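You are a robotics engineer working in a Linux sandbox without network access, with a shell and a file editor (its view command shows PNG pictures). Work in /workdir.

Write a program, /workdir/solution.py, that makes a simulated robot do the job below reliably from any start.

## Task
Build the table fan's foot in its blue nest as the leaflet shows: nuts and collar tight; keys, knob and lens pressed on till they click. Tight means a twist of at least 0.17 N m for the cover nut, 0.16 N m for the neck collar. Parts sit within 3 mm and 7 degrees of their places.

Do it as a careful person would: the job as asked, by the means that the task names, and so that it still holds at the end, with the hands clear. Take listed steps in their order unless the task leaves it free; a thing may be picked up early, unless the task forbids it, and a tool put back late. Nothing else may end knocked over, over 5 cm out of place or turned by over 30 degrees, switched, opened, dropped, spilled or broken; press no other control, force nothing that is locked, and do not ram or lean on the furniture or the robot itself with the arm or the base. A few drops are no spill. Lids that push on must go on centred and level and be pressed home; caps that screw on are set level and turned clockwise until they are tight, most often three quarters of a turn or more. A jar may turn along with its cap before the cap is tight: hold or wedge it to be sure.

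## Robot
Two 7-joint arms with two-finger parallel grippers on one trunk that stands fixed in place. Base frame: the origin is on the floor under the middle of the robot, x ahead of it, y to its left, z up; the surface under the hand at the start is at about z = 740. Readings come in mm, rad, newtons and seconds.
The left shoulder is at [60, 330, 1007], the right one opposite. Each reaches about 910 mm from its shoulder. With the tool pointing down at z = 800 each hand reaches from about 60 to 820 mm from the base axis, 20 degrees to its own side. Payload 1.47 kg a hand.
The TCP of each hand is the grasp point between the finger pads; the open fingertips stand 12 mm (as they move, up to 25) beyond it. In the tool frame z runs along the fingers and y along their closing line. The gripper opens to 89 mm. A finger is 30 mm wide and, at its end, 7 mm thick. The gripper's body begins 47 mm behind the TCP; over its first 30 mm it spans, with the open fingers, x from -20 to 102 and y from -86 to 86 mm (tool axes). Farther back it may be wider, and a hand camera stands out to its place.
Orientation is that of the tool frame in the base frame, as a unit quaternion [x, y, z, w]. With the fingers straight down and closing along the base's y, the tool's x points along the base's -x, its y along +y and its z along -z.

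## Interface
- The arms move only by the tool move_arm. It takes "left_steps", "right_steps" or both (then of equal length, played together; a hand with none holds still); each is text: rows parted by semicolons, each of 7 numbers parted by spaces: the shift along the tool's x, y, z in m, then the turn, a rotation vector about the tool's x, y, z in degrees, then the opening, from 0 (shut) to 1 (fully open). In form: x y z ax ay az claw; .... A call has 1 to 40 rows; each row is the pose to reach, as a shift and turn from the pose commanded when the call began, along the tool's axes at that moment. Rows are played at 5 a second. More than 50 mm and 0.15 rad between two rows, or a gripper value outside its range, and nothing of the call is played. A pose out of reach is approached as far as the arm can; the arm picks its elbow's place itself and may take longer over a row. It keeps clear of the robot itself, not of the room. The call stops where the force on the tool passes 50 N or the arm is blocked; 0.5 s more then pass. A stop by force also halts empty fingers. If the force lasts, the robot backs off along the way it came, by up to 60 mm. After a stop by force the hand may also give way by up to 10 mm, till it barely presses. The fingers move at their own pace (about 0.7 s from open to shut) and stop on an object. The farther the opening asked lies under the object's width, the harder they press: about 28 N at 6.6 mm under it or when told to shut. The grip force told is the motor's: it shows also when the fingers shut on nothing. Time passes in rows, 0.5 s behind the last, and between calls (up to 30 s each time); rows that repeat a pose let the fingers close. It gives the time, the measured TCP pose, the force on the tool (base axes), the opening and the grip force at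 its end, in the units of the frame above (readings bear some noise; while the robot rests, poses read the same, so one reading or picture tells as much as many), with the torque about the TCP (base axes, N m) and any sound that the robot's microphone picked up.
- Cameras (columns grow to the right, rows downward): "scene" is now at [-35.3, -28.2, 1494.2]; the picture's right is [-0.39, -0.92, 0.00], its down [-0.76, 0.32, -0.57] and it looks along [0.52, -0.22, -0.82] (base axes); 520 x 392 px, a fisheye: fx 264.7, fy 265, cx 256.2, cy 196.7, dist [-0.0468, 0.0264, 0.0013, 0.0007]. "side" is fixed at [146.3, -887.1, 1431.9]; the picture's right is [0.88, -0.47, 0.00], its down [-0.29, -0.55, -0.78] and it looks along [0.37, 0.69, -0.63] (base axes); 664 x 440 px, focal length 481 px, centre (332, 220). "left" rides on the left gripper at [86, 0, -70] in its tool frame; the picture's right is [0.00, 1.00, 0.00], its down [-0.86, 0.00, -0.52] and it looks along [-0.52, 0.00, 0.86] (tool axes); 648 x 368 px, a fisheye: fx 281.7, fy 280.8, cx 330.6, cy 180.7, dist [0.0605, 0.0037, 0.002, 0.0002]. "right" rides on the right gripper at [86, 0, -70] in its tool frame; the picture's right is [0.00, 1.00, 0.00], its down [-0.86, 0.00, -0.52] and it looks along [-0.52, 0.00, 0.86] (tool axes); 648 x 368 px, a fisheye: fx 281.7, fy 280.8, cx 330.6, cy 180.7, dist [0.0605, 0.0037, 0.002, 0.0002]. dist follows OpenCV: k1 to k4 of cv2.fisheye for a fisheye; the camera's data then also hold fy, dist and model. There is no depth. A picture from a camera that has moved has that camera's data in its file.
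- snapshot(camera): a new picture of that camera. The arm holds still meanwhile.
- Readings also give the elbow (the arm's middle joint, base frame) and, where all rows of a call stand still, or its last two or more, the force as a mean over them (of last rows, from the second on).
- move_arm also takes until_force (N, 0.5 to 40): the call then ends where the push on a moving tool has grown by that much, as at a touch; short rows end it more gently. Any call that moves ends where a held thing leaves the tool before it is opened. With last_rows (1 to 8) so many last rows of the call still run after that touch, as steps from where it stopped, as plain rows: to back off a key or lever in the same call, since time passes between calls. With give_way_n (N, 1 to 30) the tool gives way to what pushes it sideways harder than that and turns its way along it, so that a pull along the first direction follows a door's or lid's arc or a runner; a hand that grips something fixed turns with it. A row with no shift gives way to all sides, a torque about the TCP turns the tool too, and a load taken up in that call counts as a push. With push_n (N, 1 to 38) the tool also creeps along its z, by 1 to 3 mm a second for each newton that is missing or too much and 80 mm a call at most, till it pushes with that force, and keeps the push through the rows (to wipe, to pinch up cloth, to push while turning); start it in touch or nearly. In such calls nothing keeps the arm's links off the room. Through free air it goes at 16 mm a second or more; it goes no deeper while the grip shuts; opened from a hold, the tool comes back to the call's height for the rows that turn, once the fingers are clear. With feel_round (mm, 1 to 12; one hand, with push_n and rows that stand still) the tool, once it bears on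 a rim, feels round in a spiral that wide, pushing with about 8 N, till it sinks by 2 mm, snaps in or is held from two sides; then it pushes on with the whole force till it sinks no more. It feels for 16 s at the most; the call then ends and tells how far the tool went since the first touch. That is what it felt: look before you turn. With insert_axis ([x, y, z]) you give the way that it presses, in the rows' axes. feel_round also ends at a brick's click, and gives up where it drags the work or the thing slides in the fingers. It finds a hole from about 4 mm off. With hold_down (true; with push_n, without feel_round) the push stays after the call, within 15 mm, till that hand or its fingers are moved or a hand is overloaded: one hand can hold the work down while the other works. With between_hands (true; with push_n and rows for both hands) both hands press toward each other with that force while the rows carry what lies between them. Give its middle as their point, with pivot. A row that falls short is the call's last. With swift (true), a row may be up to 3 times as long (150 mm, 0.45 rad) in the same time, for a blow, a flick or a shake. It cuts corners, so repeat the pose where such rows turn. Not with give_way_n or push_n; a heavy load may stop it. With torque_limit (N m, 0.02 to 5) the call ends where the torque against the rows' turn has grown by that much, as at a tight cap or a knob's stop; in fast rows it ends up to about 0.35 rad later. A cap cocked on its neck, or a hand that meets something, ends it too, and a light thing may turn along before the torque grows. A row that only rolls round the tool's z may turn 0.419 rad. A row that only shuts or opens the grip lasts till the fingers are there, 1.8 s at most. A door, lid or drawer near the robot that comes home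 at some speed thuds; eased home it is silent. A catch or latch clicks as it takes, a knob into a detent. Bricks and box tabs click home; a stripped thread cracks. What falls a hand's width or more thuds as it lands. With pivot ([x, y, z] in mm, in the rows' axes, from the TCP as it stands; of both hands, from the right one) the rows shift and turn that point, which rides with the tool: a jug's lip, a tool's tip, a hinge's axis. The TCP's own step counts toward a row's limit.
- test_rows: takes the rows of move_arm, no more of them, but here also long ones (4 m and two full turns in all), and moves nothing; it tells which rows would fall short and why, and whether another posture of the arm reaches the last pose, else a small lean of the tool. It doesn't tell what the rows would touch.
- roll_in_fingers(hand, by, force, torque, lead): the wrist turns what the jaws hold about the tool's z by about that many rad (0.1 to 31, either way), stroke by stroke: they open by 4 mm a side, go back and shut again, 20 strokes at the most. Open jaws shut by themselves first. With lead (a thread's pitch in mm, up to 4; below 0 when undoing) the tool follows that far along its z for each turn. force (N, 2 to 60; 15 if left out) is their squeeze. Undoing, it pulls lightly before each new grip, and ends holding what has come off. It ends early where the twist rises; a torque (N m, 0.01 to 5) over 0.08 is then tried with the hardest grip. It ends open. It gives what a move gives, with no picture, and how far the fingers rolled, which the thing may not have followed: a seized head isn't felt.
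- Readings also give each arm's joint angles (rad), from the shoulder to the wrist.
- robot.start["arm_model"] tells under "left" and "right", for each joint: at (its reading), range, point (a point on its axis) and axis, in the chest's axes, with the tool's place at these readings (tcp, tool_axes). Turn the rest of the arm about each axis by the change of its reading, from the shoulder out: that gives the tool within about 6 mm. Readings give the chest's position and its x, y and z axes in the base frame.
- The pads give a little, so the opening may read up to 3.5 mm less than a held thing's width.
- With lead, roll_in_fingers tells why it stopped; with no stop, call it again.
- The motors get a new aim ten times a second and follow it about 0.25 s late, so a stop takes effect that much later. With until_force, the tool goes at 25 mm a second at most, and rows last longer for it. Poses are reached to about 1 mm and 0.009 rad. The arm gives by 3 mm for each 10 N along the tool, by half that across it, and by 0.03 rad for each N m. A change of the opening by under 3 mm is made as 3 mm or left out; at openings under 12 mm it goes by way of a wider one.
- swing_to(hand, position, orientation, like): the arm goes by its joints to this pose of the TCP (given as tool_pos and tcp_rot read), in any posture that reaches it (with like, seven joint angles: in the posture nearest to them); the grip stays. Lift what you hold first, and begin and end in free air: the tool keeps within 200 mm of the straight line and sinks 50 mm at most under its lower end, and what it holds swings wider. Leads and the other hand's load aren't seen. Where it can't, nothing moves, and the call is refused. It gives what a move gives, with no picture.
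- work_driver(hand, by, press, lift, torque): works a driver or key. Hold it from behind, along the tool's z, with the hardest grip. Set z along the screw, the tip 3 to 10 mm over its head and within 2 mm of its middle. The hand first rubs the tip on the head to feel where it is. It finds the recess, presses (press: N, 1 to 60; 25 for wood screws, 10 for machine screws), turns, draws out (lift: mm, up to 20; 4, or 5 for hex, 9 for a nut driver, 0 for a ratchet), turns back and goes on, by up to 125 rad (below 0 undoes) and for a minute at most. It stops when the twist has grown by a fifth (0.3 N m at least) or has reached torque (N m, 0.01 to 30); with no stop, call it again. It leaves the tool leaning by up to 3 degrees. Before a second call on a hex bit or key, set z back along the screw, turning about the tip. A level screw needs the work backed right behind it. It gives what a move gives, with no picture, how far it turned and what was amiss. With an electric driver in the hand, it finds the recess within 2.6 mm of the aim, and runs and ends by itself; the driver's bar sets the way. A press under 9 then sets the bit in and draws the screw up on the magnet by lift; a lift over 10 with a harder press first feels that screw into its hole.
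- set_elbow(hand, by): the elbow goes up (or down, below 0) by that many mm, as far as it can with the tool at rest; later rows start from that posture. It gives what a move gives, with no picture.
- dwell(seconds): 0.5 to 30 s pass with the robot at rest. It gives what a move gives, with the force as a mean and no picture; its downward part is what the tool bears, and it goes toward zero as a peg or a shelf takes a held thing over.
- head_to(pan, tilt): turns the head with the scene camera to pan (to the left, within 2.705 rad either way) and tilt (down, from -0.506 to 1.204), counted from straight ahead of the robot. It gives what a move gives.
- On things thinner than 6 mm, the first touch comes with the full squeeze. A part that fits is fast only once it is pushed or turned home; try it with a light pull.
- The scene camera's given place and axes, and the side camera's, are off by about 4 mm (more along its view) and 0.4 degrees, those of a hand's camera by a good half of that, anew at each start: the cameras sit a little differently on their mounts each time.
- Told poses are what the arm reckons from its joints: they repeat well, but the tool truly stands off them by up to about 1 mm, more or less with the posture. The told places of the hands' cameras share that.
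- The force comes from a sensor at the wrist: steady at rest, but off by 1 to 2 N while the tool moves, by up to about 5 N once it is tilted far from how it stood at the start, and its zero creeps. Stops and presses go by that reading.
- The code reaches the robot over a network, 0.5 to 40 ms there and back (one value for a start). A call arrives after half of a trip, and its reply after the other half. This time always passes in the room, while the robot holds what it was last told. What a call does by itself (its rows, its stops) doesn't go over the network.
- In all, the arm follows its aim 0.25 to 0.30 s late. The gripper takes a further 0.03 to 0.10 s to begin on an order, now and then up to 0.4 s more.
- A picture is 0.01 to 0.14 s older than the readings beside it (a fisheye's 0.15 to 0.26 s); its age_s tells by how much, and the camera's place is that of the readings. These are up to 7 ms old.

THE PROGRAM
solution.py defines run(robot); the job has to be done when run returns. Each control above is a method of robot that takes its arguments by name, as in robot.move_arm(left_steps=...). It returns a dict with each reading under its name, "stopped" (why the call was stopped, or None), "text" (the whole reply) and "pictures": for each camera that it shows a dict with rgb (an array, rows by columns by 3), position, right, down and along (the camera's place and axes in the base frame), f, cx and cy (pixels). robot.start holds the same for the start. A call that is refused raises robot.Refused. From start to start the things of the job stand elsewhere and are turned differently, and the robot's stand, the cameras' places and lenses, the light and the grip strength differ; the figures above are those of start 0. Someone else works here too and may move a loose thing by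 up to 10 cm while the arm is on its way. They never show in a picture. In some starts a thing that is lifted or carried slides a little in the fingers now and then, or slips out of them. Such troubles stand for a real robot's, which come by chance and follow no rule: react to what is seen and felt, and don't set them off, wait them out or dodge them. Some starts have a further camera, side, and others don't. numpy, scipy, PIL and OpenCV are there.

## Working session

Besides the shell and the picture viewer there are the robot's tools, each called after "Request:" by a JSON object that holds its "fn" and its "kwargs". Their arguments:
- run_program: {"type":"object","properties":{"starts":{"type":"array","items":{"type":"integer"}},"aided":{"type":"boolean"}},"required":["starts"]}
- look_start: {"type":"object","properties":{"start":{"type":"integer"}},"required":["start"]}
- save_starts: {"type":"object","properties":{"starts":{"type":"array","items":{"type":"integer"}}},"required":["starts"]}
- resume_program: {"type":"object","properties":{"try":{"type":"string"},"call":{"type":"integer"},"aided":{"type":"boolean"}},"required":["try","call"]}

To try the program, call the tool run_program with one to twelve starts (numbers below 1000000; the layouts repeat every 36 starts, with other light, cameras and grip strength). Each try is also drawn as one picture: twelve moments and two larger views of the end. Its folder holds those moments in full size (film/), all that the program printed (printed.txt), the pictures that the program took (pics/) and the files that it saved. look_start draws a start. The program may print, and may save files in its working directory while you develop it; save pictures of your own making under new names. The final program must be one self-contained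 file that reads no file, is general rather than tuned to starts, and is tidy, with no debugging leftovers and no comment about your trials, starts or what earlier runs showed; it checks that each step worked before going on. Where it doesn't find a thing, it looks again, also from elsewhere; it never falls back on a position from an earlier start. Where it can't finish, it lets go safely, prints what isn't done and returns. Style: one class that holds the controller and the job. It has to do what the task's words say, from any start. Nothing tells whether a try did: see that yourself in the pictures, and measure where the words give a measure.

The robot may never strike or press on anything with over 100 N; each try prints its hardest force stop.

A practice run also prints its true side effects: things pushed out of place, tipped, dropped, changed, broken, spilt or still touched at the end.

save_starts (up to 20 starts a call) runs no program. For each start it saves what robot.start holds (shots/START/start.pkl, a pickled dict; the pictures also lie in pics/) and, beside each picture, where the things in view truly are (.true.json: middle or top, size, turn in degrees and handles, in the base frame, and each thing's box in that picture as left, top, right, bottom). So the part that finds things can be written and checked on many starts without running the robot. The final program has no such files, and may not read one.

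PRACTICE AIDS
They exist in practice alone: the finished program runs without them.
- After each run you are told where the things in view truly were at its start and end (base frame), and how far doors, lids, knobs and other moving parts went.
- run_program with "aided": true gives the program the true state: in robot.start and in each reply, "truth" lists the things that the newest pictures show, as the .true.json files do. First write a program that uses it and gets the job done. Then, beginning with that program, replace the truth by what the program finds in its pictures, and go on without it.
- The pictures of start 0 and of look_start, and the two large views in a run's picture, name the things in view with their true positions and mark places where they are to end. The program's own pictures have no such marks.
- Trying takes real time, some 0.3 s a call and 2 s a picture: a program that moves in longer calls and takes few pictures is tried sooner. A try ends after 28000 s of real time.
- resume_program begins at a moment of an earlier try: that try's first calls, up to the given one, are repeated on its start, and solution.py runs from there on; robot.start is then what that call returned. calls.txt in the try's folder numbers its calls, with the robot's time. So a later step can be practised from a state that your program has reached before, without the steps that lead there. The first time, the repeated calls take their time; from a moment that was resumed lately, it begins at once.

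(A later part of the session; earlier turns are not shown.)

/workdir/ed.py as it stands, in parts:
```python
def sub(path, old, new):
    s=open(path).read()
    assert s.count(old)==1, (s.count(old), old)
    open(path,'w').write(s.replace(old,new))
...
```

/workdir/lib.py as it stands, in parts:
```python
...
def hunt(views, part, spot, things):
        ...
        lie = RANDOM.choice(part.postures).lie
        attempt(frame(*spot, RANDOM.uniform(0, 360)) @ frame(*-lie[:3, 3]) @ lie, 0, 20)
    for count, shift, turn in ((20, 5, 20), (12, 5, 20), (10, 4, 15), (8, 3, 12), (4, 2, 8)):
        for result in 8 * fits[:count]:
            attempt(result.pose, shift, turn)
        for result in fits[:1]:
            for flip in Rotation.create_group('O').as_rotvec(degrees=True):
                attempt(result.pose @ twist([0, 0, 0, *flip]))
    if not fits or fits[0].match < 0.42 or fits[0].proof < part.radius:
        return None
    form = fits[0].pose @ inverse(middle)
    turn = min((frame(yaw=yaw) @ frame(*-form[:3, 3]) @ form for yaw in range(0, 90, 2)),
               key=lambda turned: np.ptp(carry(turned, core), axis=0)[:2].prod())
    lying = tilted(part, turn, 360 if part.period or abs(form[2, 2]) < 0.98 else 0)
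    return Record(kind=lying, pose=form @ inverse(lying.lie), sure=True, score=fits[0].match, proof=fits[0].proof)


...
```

```bash
cd /workdir && sed -n 320,486p src/e_job.py
```

```text
        """Sure sightings of the step's part. If it is missing, it is sought in the nest and then
        all over the bench."""
        part = step.kind
        if self.outdated:
            self.survey()
        for item in self.sightings_of(part):
            if not item.sure:
                self.examine(item, step)
        if not self.sightings_of(part):
            self.examine(Record(kind=part, pose=self.nest @ frame(*step.seat[:2, 3] / 2)), step)
        if not self.sightings_of(part):
            self.survey(upset=part)
            for item in self.sightings_of(part):
                self.examine(item, step)
        return self.sightings_of(part)

    def pose_of(self, part):
        return next((item.pose for item in self.built if item.kind is part), None)

    def locate_nest(self, views, others=(), by=None):
        """The nest's pose in these views, which takes out the arm's error in this posture.

        It is told by the cover once that is on, else by the fitted part given, else by the base.
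        """
        by = by if self.pose_of(COVER) is None else COVER
        shape, offset = (BASE, np.eye(4)) if by is None else (by.shape, self.pose_of(by))
        others = [*others, *self.nest_things(self.nest)]
        result = fit(views, shape, self.nest @ offset, (1.5, 1.5, 1, 0.15, 0.15, 0.5), (6, 4, 2.5),
                     [thing for thing in others if thing[0] is not shape], gap=2.5)
        self.note('  nest', result.move, result.match)
        return result.pose @ inverse(offset)

    def astray(self, item):
        """Whether a loose part does not simply stand on the bench."""
        return not stands(item.kind) or in_nest(item.pose, self.nest)

    def spot_again(self, item, view):
        """Finds a part anew from close by; it may have been moved. Where it still stands, its
        edges will do without its colour."""
        part, bench = item.kind, self.nest[2, 3]
        near, far = (candidates([view], part, item.pose[:2, 3], (half, half), bench, self.fixed_things(), count)
                     for half, count in ((12, 1), (130, 4)))
        for seen in near + [sighting([view], part, at_height(item.pose, bench))] + far:
            self.note('  seen', untwist(inverse(item.pose) @ seen.pose), seen.match, seen.score)
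            if ((seen.score > LEAST_SCORE or seen.match > 0.45 and apart(seen.pose, item.pose) < 4)
                    and not any(overlap(seen, other) for other in self.loose if other is not item)):
                item.pose = seen.pose
                return
        raise Trouble(f'the {part.name} is not where it was')

    # ---- taking and setting down

    def plan(self, step):
        """Chooses the part, hand and grip for a step, or a way to make the part handy first."""
        part, items = step.kind, self.seek(step)
        astray = [item for item in items if self.astray(item)]
        seat = self.nest @ self.seat_of(step)
        for daring in range(min(self.troubles // 2, 3), 4):
            for planner in (turning_plans if astray and part is SWITCH else direct_plans, fetch_plans):
                plans = [(item, plan) for item in astray or items if stands(item.kind) or planner is fetch_plans
                         for room in [self.room(item, daring)]
                         for plan in planner(item.kind, item.pose, stances_in_nest(part, seat, room), room)]
                if plans:
                    return max(plans, key=lambda entry: entry[1].merit + 0.5 * (entry[1].hand == self.hand))
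        for item in items:
            self.forget(item)
        raise Trouble(f'no {part.name} was found within reach')

    def take(self, item, plan):
        """Grips the part and measures how it sits in the hand. False if it stood elsewhere."""
        part, way, hold = item.kind, plan.way, plan.way.hold
        self.opening[self.hand] = plan.pick.opening
        self.rise()
        look = tool_frame(plan.pick.tool[:3, 3], yaw_of(plan.pick.tool), max(way.lean, 0))
        looks = [at_height(look @ frame(back), self.safe_height(look)) for back in (-50, -25, 0)]
        self.travel(next((look for look in looks if reaches(self.hand, look)), looks[-1]), rest=3)
        views = [self.picture()]
        before, item.sure = item.pose, False
        if not self.astray(item):
            self.spot_again(item, views[0])
        turn = wrap(yaw_of(item.pose) - yaw_of(plan.pick.pose), part.period) if part.period else 0
        if apart(item.pose, before) > 4 or abs(turn) > 6:
            item.sure = True
            return False
        pose = frame(*item.pose[:3, 3], yaw_of(plan.pick.pose) + turn)
        above = part.height - way.tips + 10
        self.go(at_height(pose @ hold, self.tool[2, 3]))
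        if (self.move(frame(z=above) @ pose @ hold, pace=5, until_force=5)
                or self.move(pose @ hold, pace=3, rest=3, until_force=4)):
            short = self.rise_over(pose @ hold)
            if short > (8 if self.astray(item) else 2.5):
                self.outdated = not self.astray(item)
                raise Trouble(f'the fingers met something on the way to the {part.name}')
            hold = frame(z=short + 2) @ hold
            self.go(pose @ hold, rest=3)
        views.append(self.picture())
        last = measure(views[1:], part, pose, 2, 0, (6, 4, 2.5))
        both = measure(views, part, pose, 1.5, 1, (5, 3, 2.5))
        self.note('  astride', last.move, last.match, both.move, both.match)
        if not self.astray(item) and (last.match < 0.12 or np.hypot(*last.move[:2]) > 3):
            raise Trouble(f'the {part.name} is not between the fingers')
        pose = both.pose
        self.settle(pose @ hold, within=0.6)
        self.opening[self.hand] = 0
        self.stay(5)
        if not (self.width > 7 if self.astray(item) else -4.5 < self.width - way.width < 2):
            self.release(plan.pick.opening)
            raise Trouble(f'the {part.name} was not gripped well')
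        self.forget(item)
        view = self.picture()
        square = self.tool @ inverse(hold)
        across = self.tool[:3, 1]
        centred = frame(*pose[:3, 3] + across * (across @ (square - pose)[:3, 3]), yaw_of(square))
        gripped = measure([view], part, centred, 1, 0, (2.5,))
        self.load = Record(kind=part, taken_as=part, hold=way.hold, pose=inverse(self.tool) @ gripped.pose,
                           width=self.width, view=view, plan=plan)
        self.note('  gripped', self.width, gripped.move, gripped.match, untwist(hold @ self.load.pose))
        return True

    def regard_load_as(self, part, way):
        """From now on the load counts as being in that posture, and held in that way."""
        load = self.load
        if part is not load.kind:
            load.kind, load.pose, load.hold = part, load.pose @ load.hold @ inverse(way.hold), way.hold

    def release(self, opening):
        self.load = None
        self.opening[self.hand] = opening
        self.stay(3)

    def goal_for(self, pose):
        """The tool's pose that brings the load to this one, with the lean at which it was taken."""
        goal = frame(yaw=yaw_of(pose @ inverse(self.load.pose)) - yaw_of(self.load.hold)) @ self.load.hold
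        goal[:3, 3] += pose[:3, 3] - (goal @ self.load.pose)[:3, 3]
        return goal

    def leave_load(self, sure):
        """Notes that the load is now loose under the hand, and whether its posture is sure."""
        pose = self.tool @ self.load.pose
        pose = frame(*pose[:2, 3], self.nest[2, 3], yaw_of(pose))
        self.loose.append(Record(kind=self.load.kind, pose=pose, sure=sure))
        self.load = None

    def set_down(self, stance):
        """Sets the load on the bench and lets go."""
        goal = self.goal_for(stance.pose)
        self.travel(goal)
        if not self.move(frame(z=14) @ goal, pace=5, until_force=4):
            self.move(frame(z=-6) @ goal, pace=1.2, until_force=3)
        self.note('  set down', untwist(self.tool @ self.load.pose))
        self.leave_load(sure=stands(self.load.taken_as) and self.rise_over(goal) < 4)
        self.release(stance.opening)
        self.rise()

    def hangs_on_thread(self):
        """Tries by a light pull whether the load has caught its thread."""
        start = self.tool
        if not any(step.torque and step.kind is self.load.kind.upright
                   and apart(start @ self.load.pose, self.nest @ step.seat) < 8 for step in STEPS):
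            return False
        self.move(frame(z=4) @ start, pace=1, until_force=4)
        self.note('  pulled', self.rise_over(start), self.force)
        return self.rise_over(start) < 2.5

    def fetch(self, plan):
        """Sets the load down where it is handier, after a quarter turn if the grip is for that."""
        if self.hangs_on_thread():
```

```bash
cd /workdir && cat src/z_debug.py mk.sh; echo ----; cat tmp/x10.py; echo ----; cat tmp/x11.py; echo ----; cat tmp/h5.py; echo ---; cat tmp/t11.py; cat ed.py; cat nn.sh tmp/tail.sh
```

```text
import pickle as _pickle, time as _time, sys as _sys
np.set_printoptions(suppress=True, linewidth=250, precision=2)
_log = []
_saves = {}
def _fmt(w):
    if isinstance(w, (float, np.floating)): return f'{w:.2f}'
    if isinstance(w, (np.ndarray, list)): return '[' + ' '.join(f'{x:.1f}' if abs(x) > 30 else f'{x:.2f}' for x in np.ravel(w)) + ']'
    return str(w)
def _extra(text):
    return [l for l in text.split('\n') if not l.startswith(('time_s', 'left_', 'right_', 'chest', 'head pan', 'left joints', 'right joints')) and 'as much as was asked' not in l and l.strip()]
_out = open('notes.txt', 'w')
def _note(self, *words):
    words = [' / '.join(_extra(w)) if isinstance(w, str) and '\n' in w else w for w in words]
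    _out.write(f'{self.state["time_s"]:6.1f} #{self.robot.n} ' + ' '.join(map(_fmt, words)) + '\n'); _out.flush()
FanFootBuilder.note = _note
_picture, _carry_out = FanFootBuilder.picture, FanFootBuilder.carry_out
def _pic(self):
    v = _picture(self)
    f = _sys._getframe(1); names = []
    while f and len(names) < 4:
        names.append(f.f_code.co_name); f = f.f_back
    _log.append(dict({k: x for k, x in vars(v).items() if k not in ('colour', 'tones', 'mask')}, hand=self.hand, where=names, time=self.state['time_s'], step=len(self.built), call=self.robot.n,
                     held=self.load and self.load.pose, nest=self.nests.get(self.hand), built=[(i.kind.name, i.pose) for i in self.built], loose=[(i.kind.name, i.pose) for i in self.loose]))
    return v
FanFootBuilder.picture = _pic
class _Spy:
    def __init__(self, robot): self.r, self.n, self.b = robot, 0, None
    def __getattr__(self, name):
        a = getattr(self.r, name)
        if not callable(a) or name == 'Refused': return a
        def call(*x, **k):
            self.n += 1
            out = a(*x, **k)
            if out.get('time_s', 0) > CAP or self.n > 3500 or len(self.b.built) >= LAST or self.b.troubles > MOST: raise _Stop()
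            if name == 'roll_in_fingers' and not _saves: _saves['keys'] = list(out); _out.write(str([k for k in out if not k.startswith(('left', 'right'))]) + '\n')
            if name not in ('snapshot', 'roll_in_fingers'):
                for l in _extra(out['text']): _out.write(f'{out["time_s"]:6.1f} #{self.n}     >> {l[:400]}\n')
            return out
        return call
class _Stop(BaseException): pass
LAST = 99; CAP = 4200; MOST = 99
def run(robot):
    spy = _Spy(robot); b = spy.b = FanFootBuilder(spy); t = _time.time()
    try:
        b.build()
    except _Stop:
        _sys.stdout.write('cut short\n')
    finally:
        _pickle.dump(dict(log=_log, nest=b.nests, mount=b.mount, saves=_saves), open('log.pkl', 'wb')); _out.close(); _sys.stdout.write(f'built {len(b.built)} real {round(_time.time() - t)} cpu {round(_time.process_time())}\n')
_ALL = list(STEPS)
#!/bin/bash
# mk.sh [final] [extra file]: builds lib.py and solution.py from src/
cd /workdir; cat src/[a-e]_*.py > lib.py
if [ "$1" = final ]; then cp lib.py solution.py; else cat lib.py src/z_debug.py $1 > solution.py; fi
python3 -c "import ast;ast.parse(open('solution.py').read())"
----
# drop practice: lets go of some parts on purpose while they are carried
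_bring = FanFootBuilder.bring_over
_dropped = set(); SHARE = 0.3
def _bring_over(self, step, stance, nest):
    index = len(self.built) + 100 * (step is KEY_TRIAL)
    rng = np.random.default_rng([int(self.nests['left'][0, 3] * 100), index])
    if index not in _dropped and rng.random() < SHARE:
        _dropped.add(index)
        goal = at_height(self.goal_for(stance.pose), self.tool[2, 3])
        share = float(np.clip(rng.uniform(-0.6, 1.15), 0, 1))
        via = self.tool; via[:3, 3] += share * (goal[:3, 3] - via[:3, 3])
        if share == 0: via[2, 3] -= rng.uniform(0, 40)
        self.move(via)
        self.note('DROP', step.kind.name, share, carry(inverse(self.nest), (self.tool @ self.load.pose)[:3, 3]))
        self.opening[self.hand] = min(self.width + 6, 89); self.play([[0, 0, 0, 0, 0, 0], [*rng.normal(0, 6, 2), 0, 0, 0, 0]])
        self.opening[self.hand] = 0; self.stay(5)
    return _bring(self, step, stance, nest)
FanFootBuilder.bring_over = _bring_over
----
# drop practice over the nest
_bring = FanFootBuilder.bring_over
_dropped = set(); SHARE = 0.4; CAP = 4000; MOST = 9
def print(*a): pass
def _bring_over(self, step, stance, nest):
    index = len(self.built) + 100 * (step is KEY_TRIAL)
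    rng = np.random.default_rng([int(self.nests['left'][0, 3] * 100), index])
    if index not in _dropped and rng.random() < SHARE * (0.5 if step.kind is WEIGHT else 1):
        _dropped.add(index)
        goal = at_height(self.goal_for(stance.pose), self.tool[2, 3])
        way = self.tool[:3, 3] - goal[:3, 3]; back = max(0, rng.uniform(-15, 70))
        via = self.tool if back else goal; via[:3, 3] = goal[:3, 3] + back * way / np.linalg.norm(way)
        self.travel(via)
        self.note('DROP', step.kind.name, back, carry(inverse(self.nest), (self.tool @ self.load.pose)[:3, 3]))
        self.opening[self.hand] = min(self.width + 6, 89); self.play([[0, 0, 0, 0, 0, 0], [*rng.normal(0, 6, 2), 0, 0, 0, 0]])
        self.opening[self.hand] = 0; self.stay(5)
    return _bring(self, step, stance, nest)
FanFootBuilder.bring_over = _bring_over
----
import sys,time; sys.path.insert(0,'/workdir')
from tools import *
import lib
from lib import *
from multiprocessing import Pool
K=kinds(); L=pickle.load(open('/workdir/tmp/tilted.pkl','rb'))
def one(a):
    i,seed=a; cv2.setNumThreads(1); l=L[i]; V=look_views(l); part=K[l['part']]; nest=l['nest']; lib.RANDOM=np.random.default_rng(seed); t=time.time()
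    things=[(BENCH,nest),(BASE,nest)]+[(K[n].shape,nest@p) for n,p in l['built']]+[(K[n].shape,p) for n,p in l['loose'] if np.hypot(*(p[:2,3]-l['truth'][:2]))>15]
    spot=[*l['spot'],nest[2,3]+(21 if len(l['built'])<8 else 54)*in_nest(frame(*l['spot']),nest)]
    r=hunt(V,part,spot,things)
    if r is None: return i,'none',time.time()-t
    c=carry(r.pose@r.kind.lie,[0,0,part.height/2]); return i,f'd{np.linalg.norm(c-l["truth"]):.0f} m{r.score:.2f} p{r.proof:.0f}',time.time()-t
if __name__=='__main__':
    I=[int(x) for x in sys.argv[2:]] or range(len(L))
    with Pool(2) as p: R=p.map(one,[(i,s) for i in I for s in range(int(sys.argv[1]))],1)
    for i in I: print(i,L[i]['part'],'|'.join(r[1] for r in R if r[0]==i),round(max(r[2] for r in R if r[0]==i)))
---
# offline: topple each part where it stands (at its own step) and plan the recovery
import sys,time; sys.path.insert(0,'/workdir')
from tools import *; from lib import *
K=kinds(); rng=np.random.default_rng(1)
for s in map(int,sys.argv[1:]):
    D=pickle.load(open(f'tmp/found{s}.pkl','rb'))
    b=FanFootBuilder(Record(start={})); b.nests={h:D['nest'] for h in HANDS}; b.leaflet=D['leaflet']; b.hand='left'
    b.loose=[Record(kind=K[n],pose=p,sure=True) for n,p in D['parts']]; out=[]; worst=0
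    for i,st in enumerate(STEPS):
        it=b.sightings_of(st.kind)[0]
        if i in (2,4,5,8,11,17):
            it.kind=st.kind.postures[-1 if i==8 else 1]; it.pose=it.pose@frame(yaw=rng.uniform(0,360)); o=st.kind.name[:4]+':'
            for k in range(6):
                t=time.time()
                try: item,p=b.plan(st)
                except Trouble as e: o+='FAIL'; break
                finally: worst=max(worst,time.time()-t)
                b.hand=p.hand
                if p.fits: break
                o+=f'{p.hand[0]}{p.way.lean},'; item.pose=p.place.pose; item.kind=once_lifted(item.kind,p.way)[0]
            out.append(o)
        b.forget(it); b.built.append(Record(kind=st.kind,pose=st.seat))
        if i==8 and not b.sightings_of(NUT): b.loose.append(Record(kind=NUT,pose=frame(),sure=True))
    print(s,D['nest'][:2,3].round(),f't{worst:.0f}',' '.join(out),flush=True)
def sub(path, old, new):
    s=open(path).read()
    assert s.count(old)==1, (s.count(old), old)
    open(path,'w').write(s.replace(old,new))
def between(path, a, b, new):
    s=open(path).read(); assert s.count(a)==1,(s.count(a),a); i=s.index(a); j=s.index(b,i+1) if b else len(s)
    open(path,'w').write(s[:i]+new+s[j:])
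A,B,C,D,E=['/workdir/src/'+n for n in ('a_geometry.py','b_models.py','c_vision.py','d_finding.py','e_job.py')]
#!/bin/bash
# nn.sh run from to [exclude regex]
sed "s/{'width': \([0-9]*\).*'aside': \([-0-9.]*\).*}/w\1 a\2/; s/; the commanded pose is now the measured one//; s/ 0.00 0.00 0.00\]/]/g; s/-0.00/0/g; s/ 0.00/ 0/g; s/it sank and bears again, or is held from two sides/SANK/; s/the \(left\|right\) tool went since the first touch/went/" runs/$1/notes.txt | awk -v a=${2:-0} -v b=${3:-99999} '$1>=a && $1<=b' | grep -v "${4:-^$}" | cut -c1-${5:-200}
#!/bin/bash
# tail.sh RUN N : notes from the last DROP on
t=$(grep DROP runs/$1/notes.txt | tail -1 | awk '{print $1}'); echo "== $1"; ./nn.sh $1 $t 99999 'seen\|tried\|>>\|nest \[\|lost at' ${3:-120} | sed 's/ #[0-9]* */ /; s/TROUBLE //' | head -${2:-14}
```

```bash
cd /workdir && python3 - <<'E'
from ed import *
sub(D,"fits[0].proof < part.radius","fits[0].proof < 0")
E
./mk.sh && export OMP_NUM_THREADS=1 && time python3 tmp/h5.py 2
```

```text
0 capacitor d1 m0.53 p143|none 20
1 capacitor none|d5 m0.43 p136 21
2 terminal block d0 m0.75 p245|d0 m0.76 p239 19
3 lamp d1 m0.72 p544|d1 m0.73 p543 19
4 capacitor none|d2 m0.54 p70 20
5 lamp d0 m0.62 p381|d1 m0.64 p411 16
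6 terminal block d0 m0.63 p133|d0 m0.61 p150 17
7 weight d1 m0.74 p102|d1 m0.74 p103 16
8 weight d2 m0.80 p115|d2 m0.81 p115 16
9 weight d4 m0.80 p120|d4 m0.80 p121 16
10 capacitor d2 m0.59 p198|none 19
11 lamp d2 m0.67 p443|d2 m0.67 p439 16
12 lamp d3 m0.67 p460|d3 m0.66 p453 16
13 weight d1 m0.76 p120|d1 m0.76 p118 18
14 switch d12 m0.70 p155|d12 m0.70 p154 36
15 lamp d2 m0.71 p488|d2 m0.70 p487 17
16 white key d40 m0.53 p25|d40 m0.54 p28 20
17 nut d1 m0.78 p157|d1 m0.78 p159 18
18 terminal block d4 m0.75 p89|d4 m0.73 p74 19
19 lamp d1 m0.73 p540|d1 m0.73 p540 17
20 tube d3 m0.60 p151|d3 m0.58 p161 21
21 tube d1 m0.66 p218|none 22
22 weight d0 m0.76 p55|d0 m0.75 p51 17
real	7m14.950s
user	14m18.326s
sys	0m0.735s
```

```bash
cd /workdir && python3 - <<'E'
from ed import *
sub(D,"fits[0].proof < 0","fits[0].proof < 40")
E
./mk.sh && export OMP_NUM_THREADS=1 && (timeout 500 python3 tmp/t11.py 3 5 7 12 > tmp/o1.txt 2>&1 & timeout 500 python3 tmp/h6.py > tmp/o2.txt 2>&1; wait); cat tmp/o1.txt tmp/o2.txt; cat tmp/x8.py | head -5
```

```text
3 [485. -50.] t22 capa:l0,l-35, lamp:l0,l55, swit:l0,l55, nut:l0,l55,l55, whit:l0,l55, tube:r0,r55,
5 [535.  50.] t13 capa:l0,l-35, lamp:l0,l55, swit:l0,l55, nut:l0,l55,l55, whit:l0,l-35, tube:r55,
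7 [585. -99.] t10 capa:l0,r55, lamp:l0,l55, swit:r0,l55, nut:r55,r55, whit:r0,l55, tube:r0,r55,
12 [536.  50.] t11 capa:l0,l55, lamp:l0,l55, swit:l26,l55, nut:l55,l55, whit:r55, tube:r0,r-35,
0 capacitor ['T1 w22 tips18/38 a0 l0 o16 m6.5 t1']
1 capacitor ['T1 w34 tips10/26 a0 l0 o16 m3.5 t1']
2 terminal block ['T1 w36 tips8/18 a0 l0 o16 m8.0 t1']
3 lamp ['T1 w12 tips5/14 a0 l0 o16 m2.4 t3']
5 lamp ['T1 w12 tips7/13 a25 l0 o4 m-3.0 t19']
6 terminal block ['T1 w40 tips10/29 a0 l0 o16 m3.4 t3']
7 weight ['T1 w46 tips16/32 a0 l0 o16 m6.0 t2']
8 weight ['T1 w50 tips2/41 a0 l0 o16 m7.9 t1']
10 capacitor ['T1 w24 tips17/36 a0 l0 o16 m7.7 t1']
11 lamp ['T1 w12 tips9/12 a6 l0 o16 m2.5 t7']
13 weight ['T1 w46 tips2/39 a-10 l0 o16 m6.9 t2']
14 switch ['T1 w48 tips6/25 a0 l0 o11 m1.6 t1']
# drop practice over the nest
_bring = FanFootBuilder.bring_over
_dropped = set(); SHARE = 0.4; CAP = 4000; MOST = 9
def print(*a): pass
def _bring_over(self, step, stance, nest):
```

```bash
cd /workdir && sed -n 300,321p src/e_job.py; tail -3 tmp/x8.py; cat >> tmp/x10.py <<'E'
CAP = 4000; MOST = 9
def print(*a): pass
E
./mk.sh tmp/x8.py
```

```text
            return item
        near = (item or last).pose
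        floor = self.nest[2, 3] + in_nest(near, self.nest) * (PLATE + 5 if self.pose_of(COVER) is None else DECK)
        other = hunt(views, step.kind, [*near[:2, 3], floor], [(BENCH, self.nest), *self.room().things])
        return other if other and not (item and abs(top_of(other) - top_of(item)) < 4.5) else item

    def examine(self, item, step):
        """Finds out where and how a part has come to lie, and forgets it if it is not near."""
        self.forget(item)
        for _ in range(3):
            last, views = item, self.look_round(item.pose[:3, 3])
            item = self.identify(views, last, step)
            if item is None:
                return
            self.note('  examined', ([id(k) for k in step.kind.postures] + [id(item.kind)]).index(id(item.kind)) - len(step.kind.postures), untwist(item.pose), (item.pose @ item.kind.lie)[:3, 2], item.score, getattr(item, 'match', 0), getattr(item, 'proof', 0))
            if apart(item.pose, last.pose) < 30:
                break
        self.loose.append(item)

    def seek(self, step):
        """Sure sightings of the step's part. If it is missing, it is sought in the nest and then
        all over the bench."""
    return _bring(self, step, stance, nest)
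FanFootBuilder.bring_over = _bring_over
CAP = 330; SHARE = 2
```

Request:
{"fn": "run_program", "kwargs": {"starts": [12]}}

```text
start 12: the program ran to its end; ended at 331 s after 183 calls; force stops 0; side effects: fb weight0 is still touched; picture: runs/032_start12/film.png
truly, at the start (base frame, mm): iron weight middle [402.0, 342.0, 750.0], turned -114.0 degrees; iron weight middle [747.0, 361.0, 750.0], turned 11.0 degrees; run capacitor middle [525.0, 325.0, 756.0], turned 135.0 degrees; terminal block middle [408.0, 440.0, 749.0], turned 118.0 degrees; speed switch middle [755.0, 44.0, 764.0], turned -81.0 degrees; clockwork timer middle [728.0, 139.0, 766.0], turned 167.0 degrees; pilot lamp middle [435.0, 283.0, 763.0], turned 72.0 degrees; top cover middle [670.0, -238.0, 770.0], turned -90.0 degrees; trim ring middle [420.0, -331.0, 744.0], turned 93.0 degrees; neck tube middle [554.0, -242.0, 775.0], turned -16.0 degrees; cover nut middle [705.0, 279.0, 746.0], turned 54.0 degrees; cover nut middle [503.0, 479.0, 746.0], turned 151.0 degrees; piano key middle [649.0, -69.0, 747.0], turned 138.0 degrees; piano key middle [505.0, -119.0, 747.0], turned 34.0 degrees; piano key middle [389.0, 66.0, 747.0], turned -41.0 degrees; piano key middle [451.0, -145.0, 747.0], turned -124.0 degrees
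truly, at the end (base frame, mm): iron weight middle [572.0, -18.0, 811.0], turned -91.0 degrees; iron weight middle [571.0, 118.0, 766.0], turned -39.0 degrees; run capacitor middle [529.0, 342.0, 756.0], turned 160.0 degrees; terminal block middle [408.0, 440.0, 749.0], turned 118.0 degrees; speed switch middle [755.0, 44.0, 764.0], turned -81.0 degrees; clockwork timer middle [728.0, 139.0, 766.0], turned 167.0 degrees; pilot lamp middle [435.0, 283.0, 763.0], turned 72.0 degrees; top cover middle [670.0, -238.0, 770.0], turned -90.0 degrees; trim ring middle [420.0, -331.0, 744.0], turned 93.0 degrees; neck tube middle [554.0, -242.0, 775.0], turned -16.0 degrees; cover nut middle [705.0, 279.0, 746.0], turned 54.0 degrees; cover nut middle [503.0, 479.0, 746.0], turned 151.0 degrees; piano key middle [649.0, -69.0, 747.0], turned 138.0 degrees; piano key middle [505.0, -119.0, 747.0], turned 34.0 degrees; piano key middle [389.0, 66.0, 747.0], turned -41.0 degrees; piano key middle [451.0, -145.0, 747.0], turned -124.0 degrees
cut short
built 1 real 278 cpu 49
```

```bash
cd /workdir && ./mk.sh tmp/x10.py; rm -rf tmp/src_ctx8a; cp -r src tmp/src_ctx8a
```

```text
(no output)
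```

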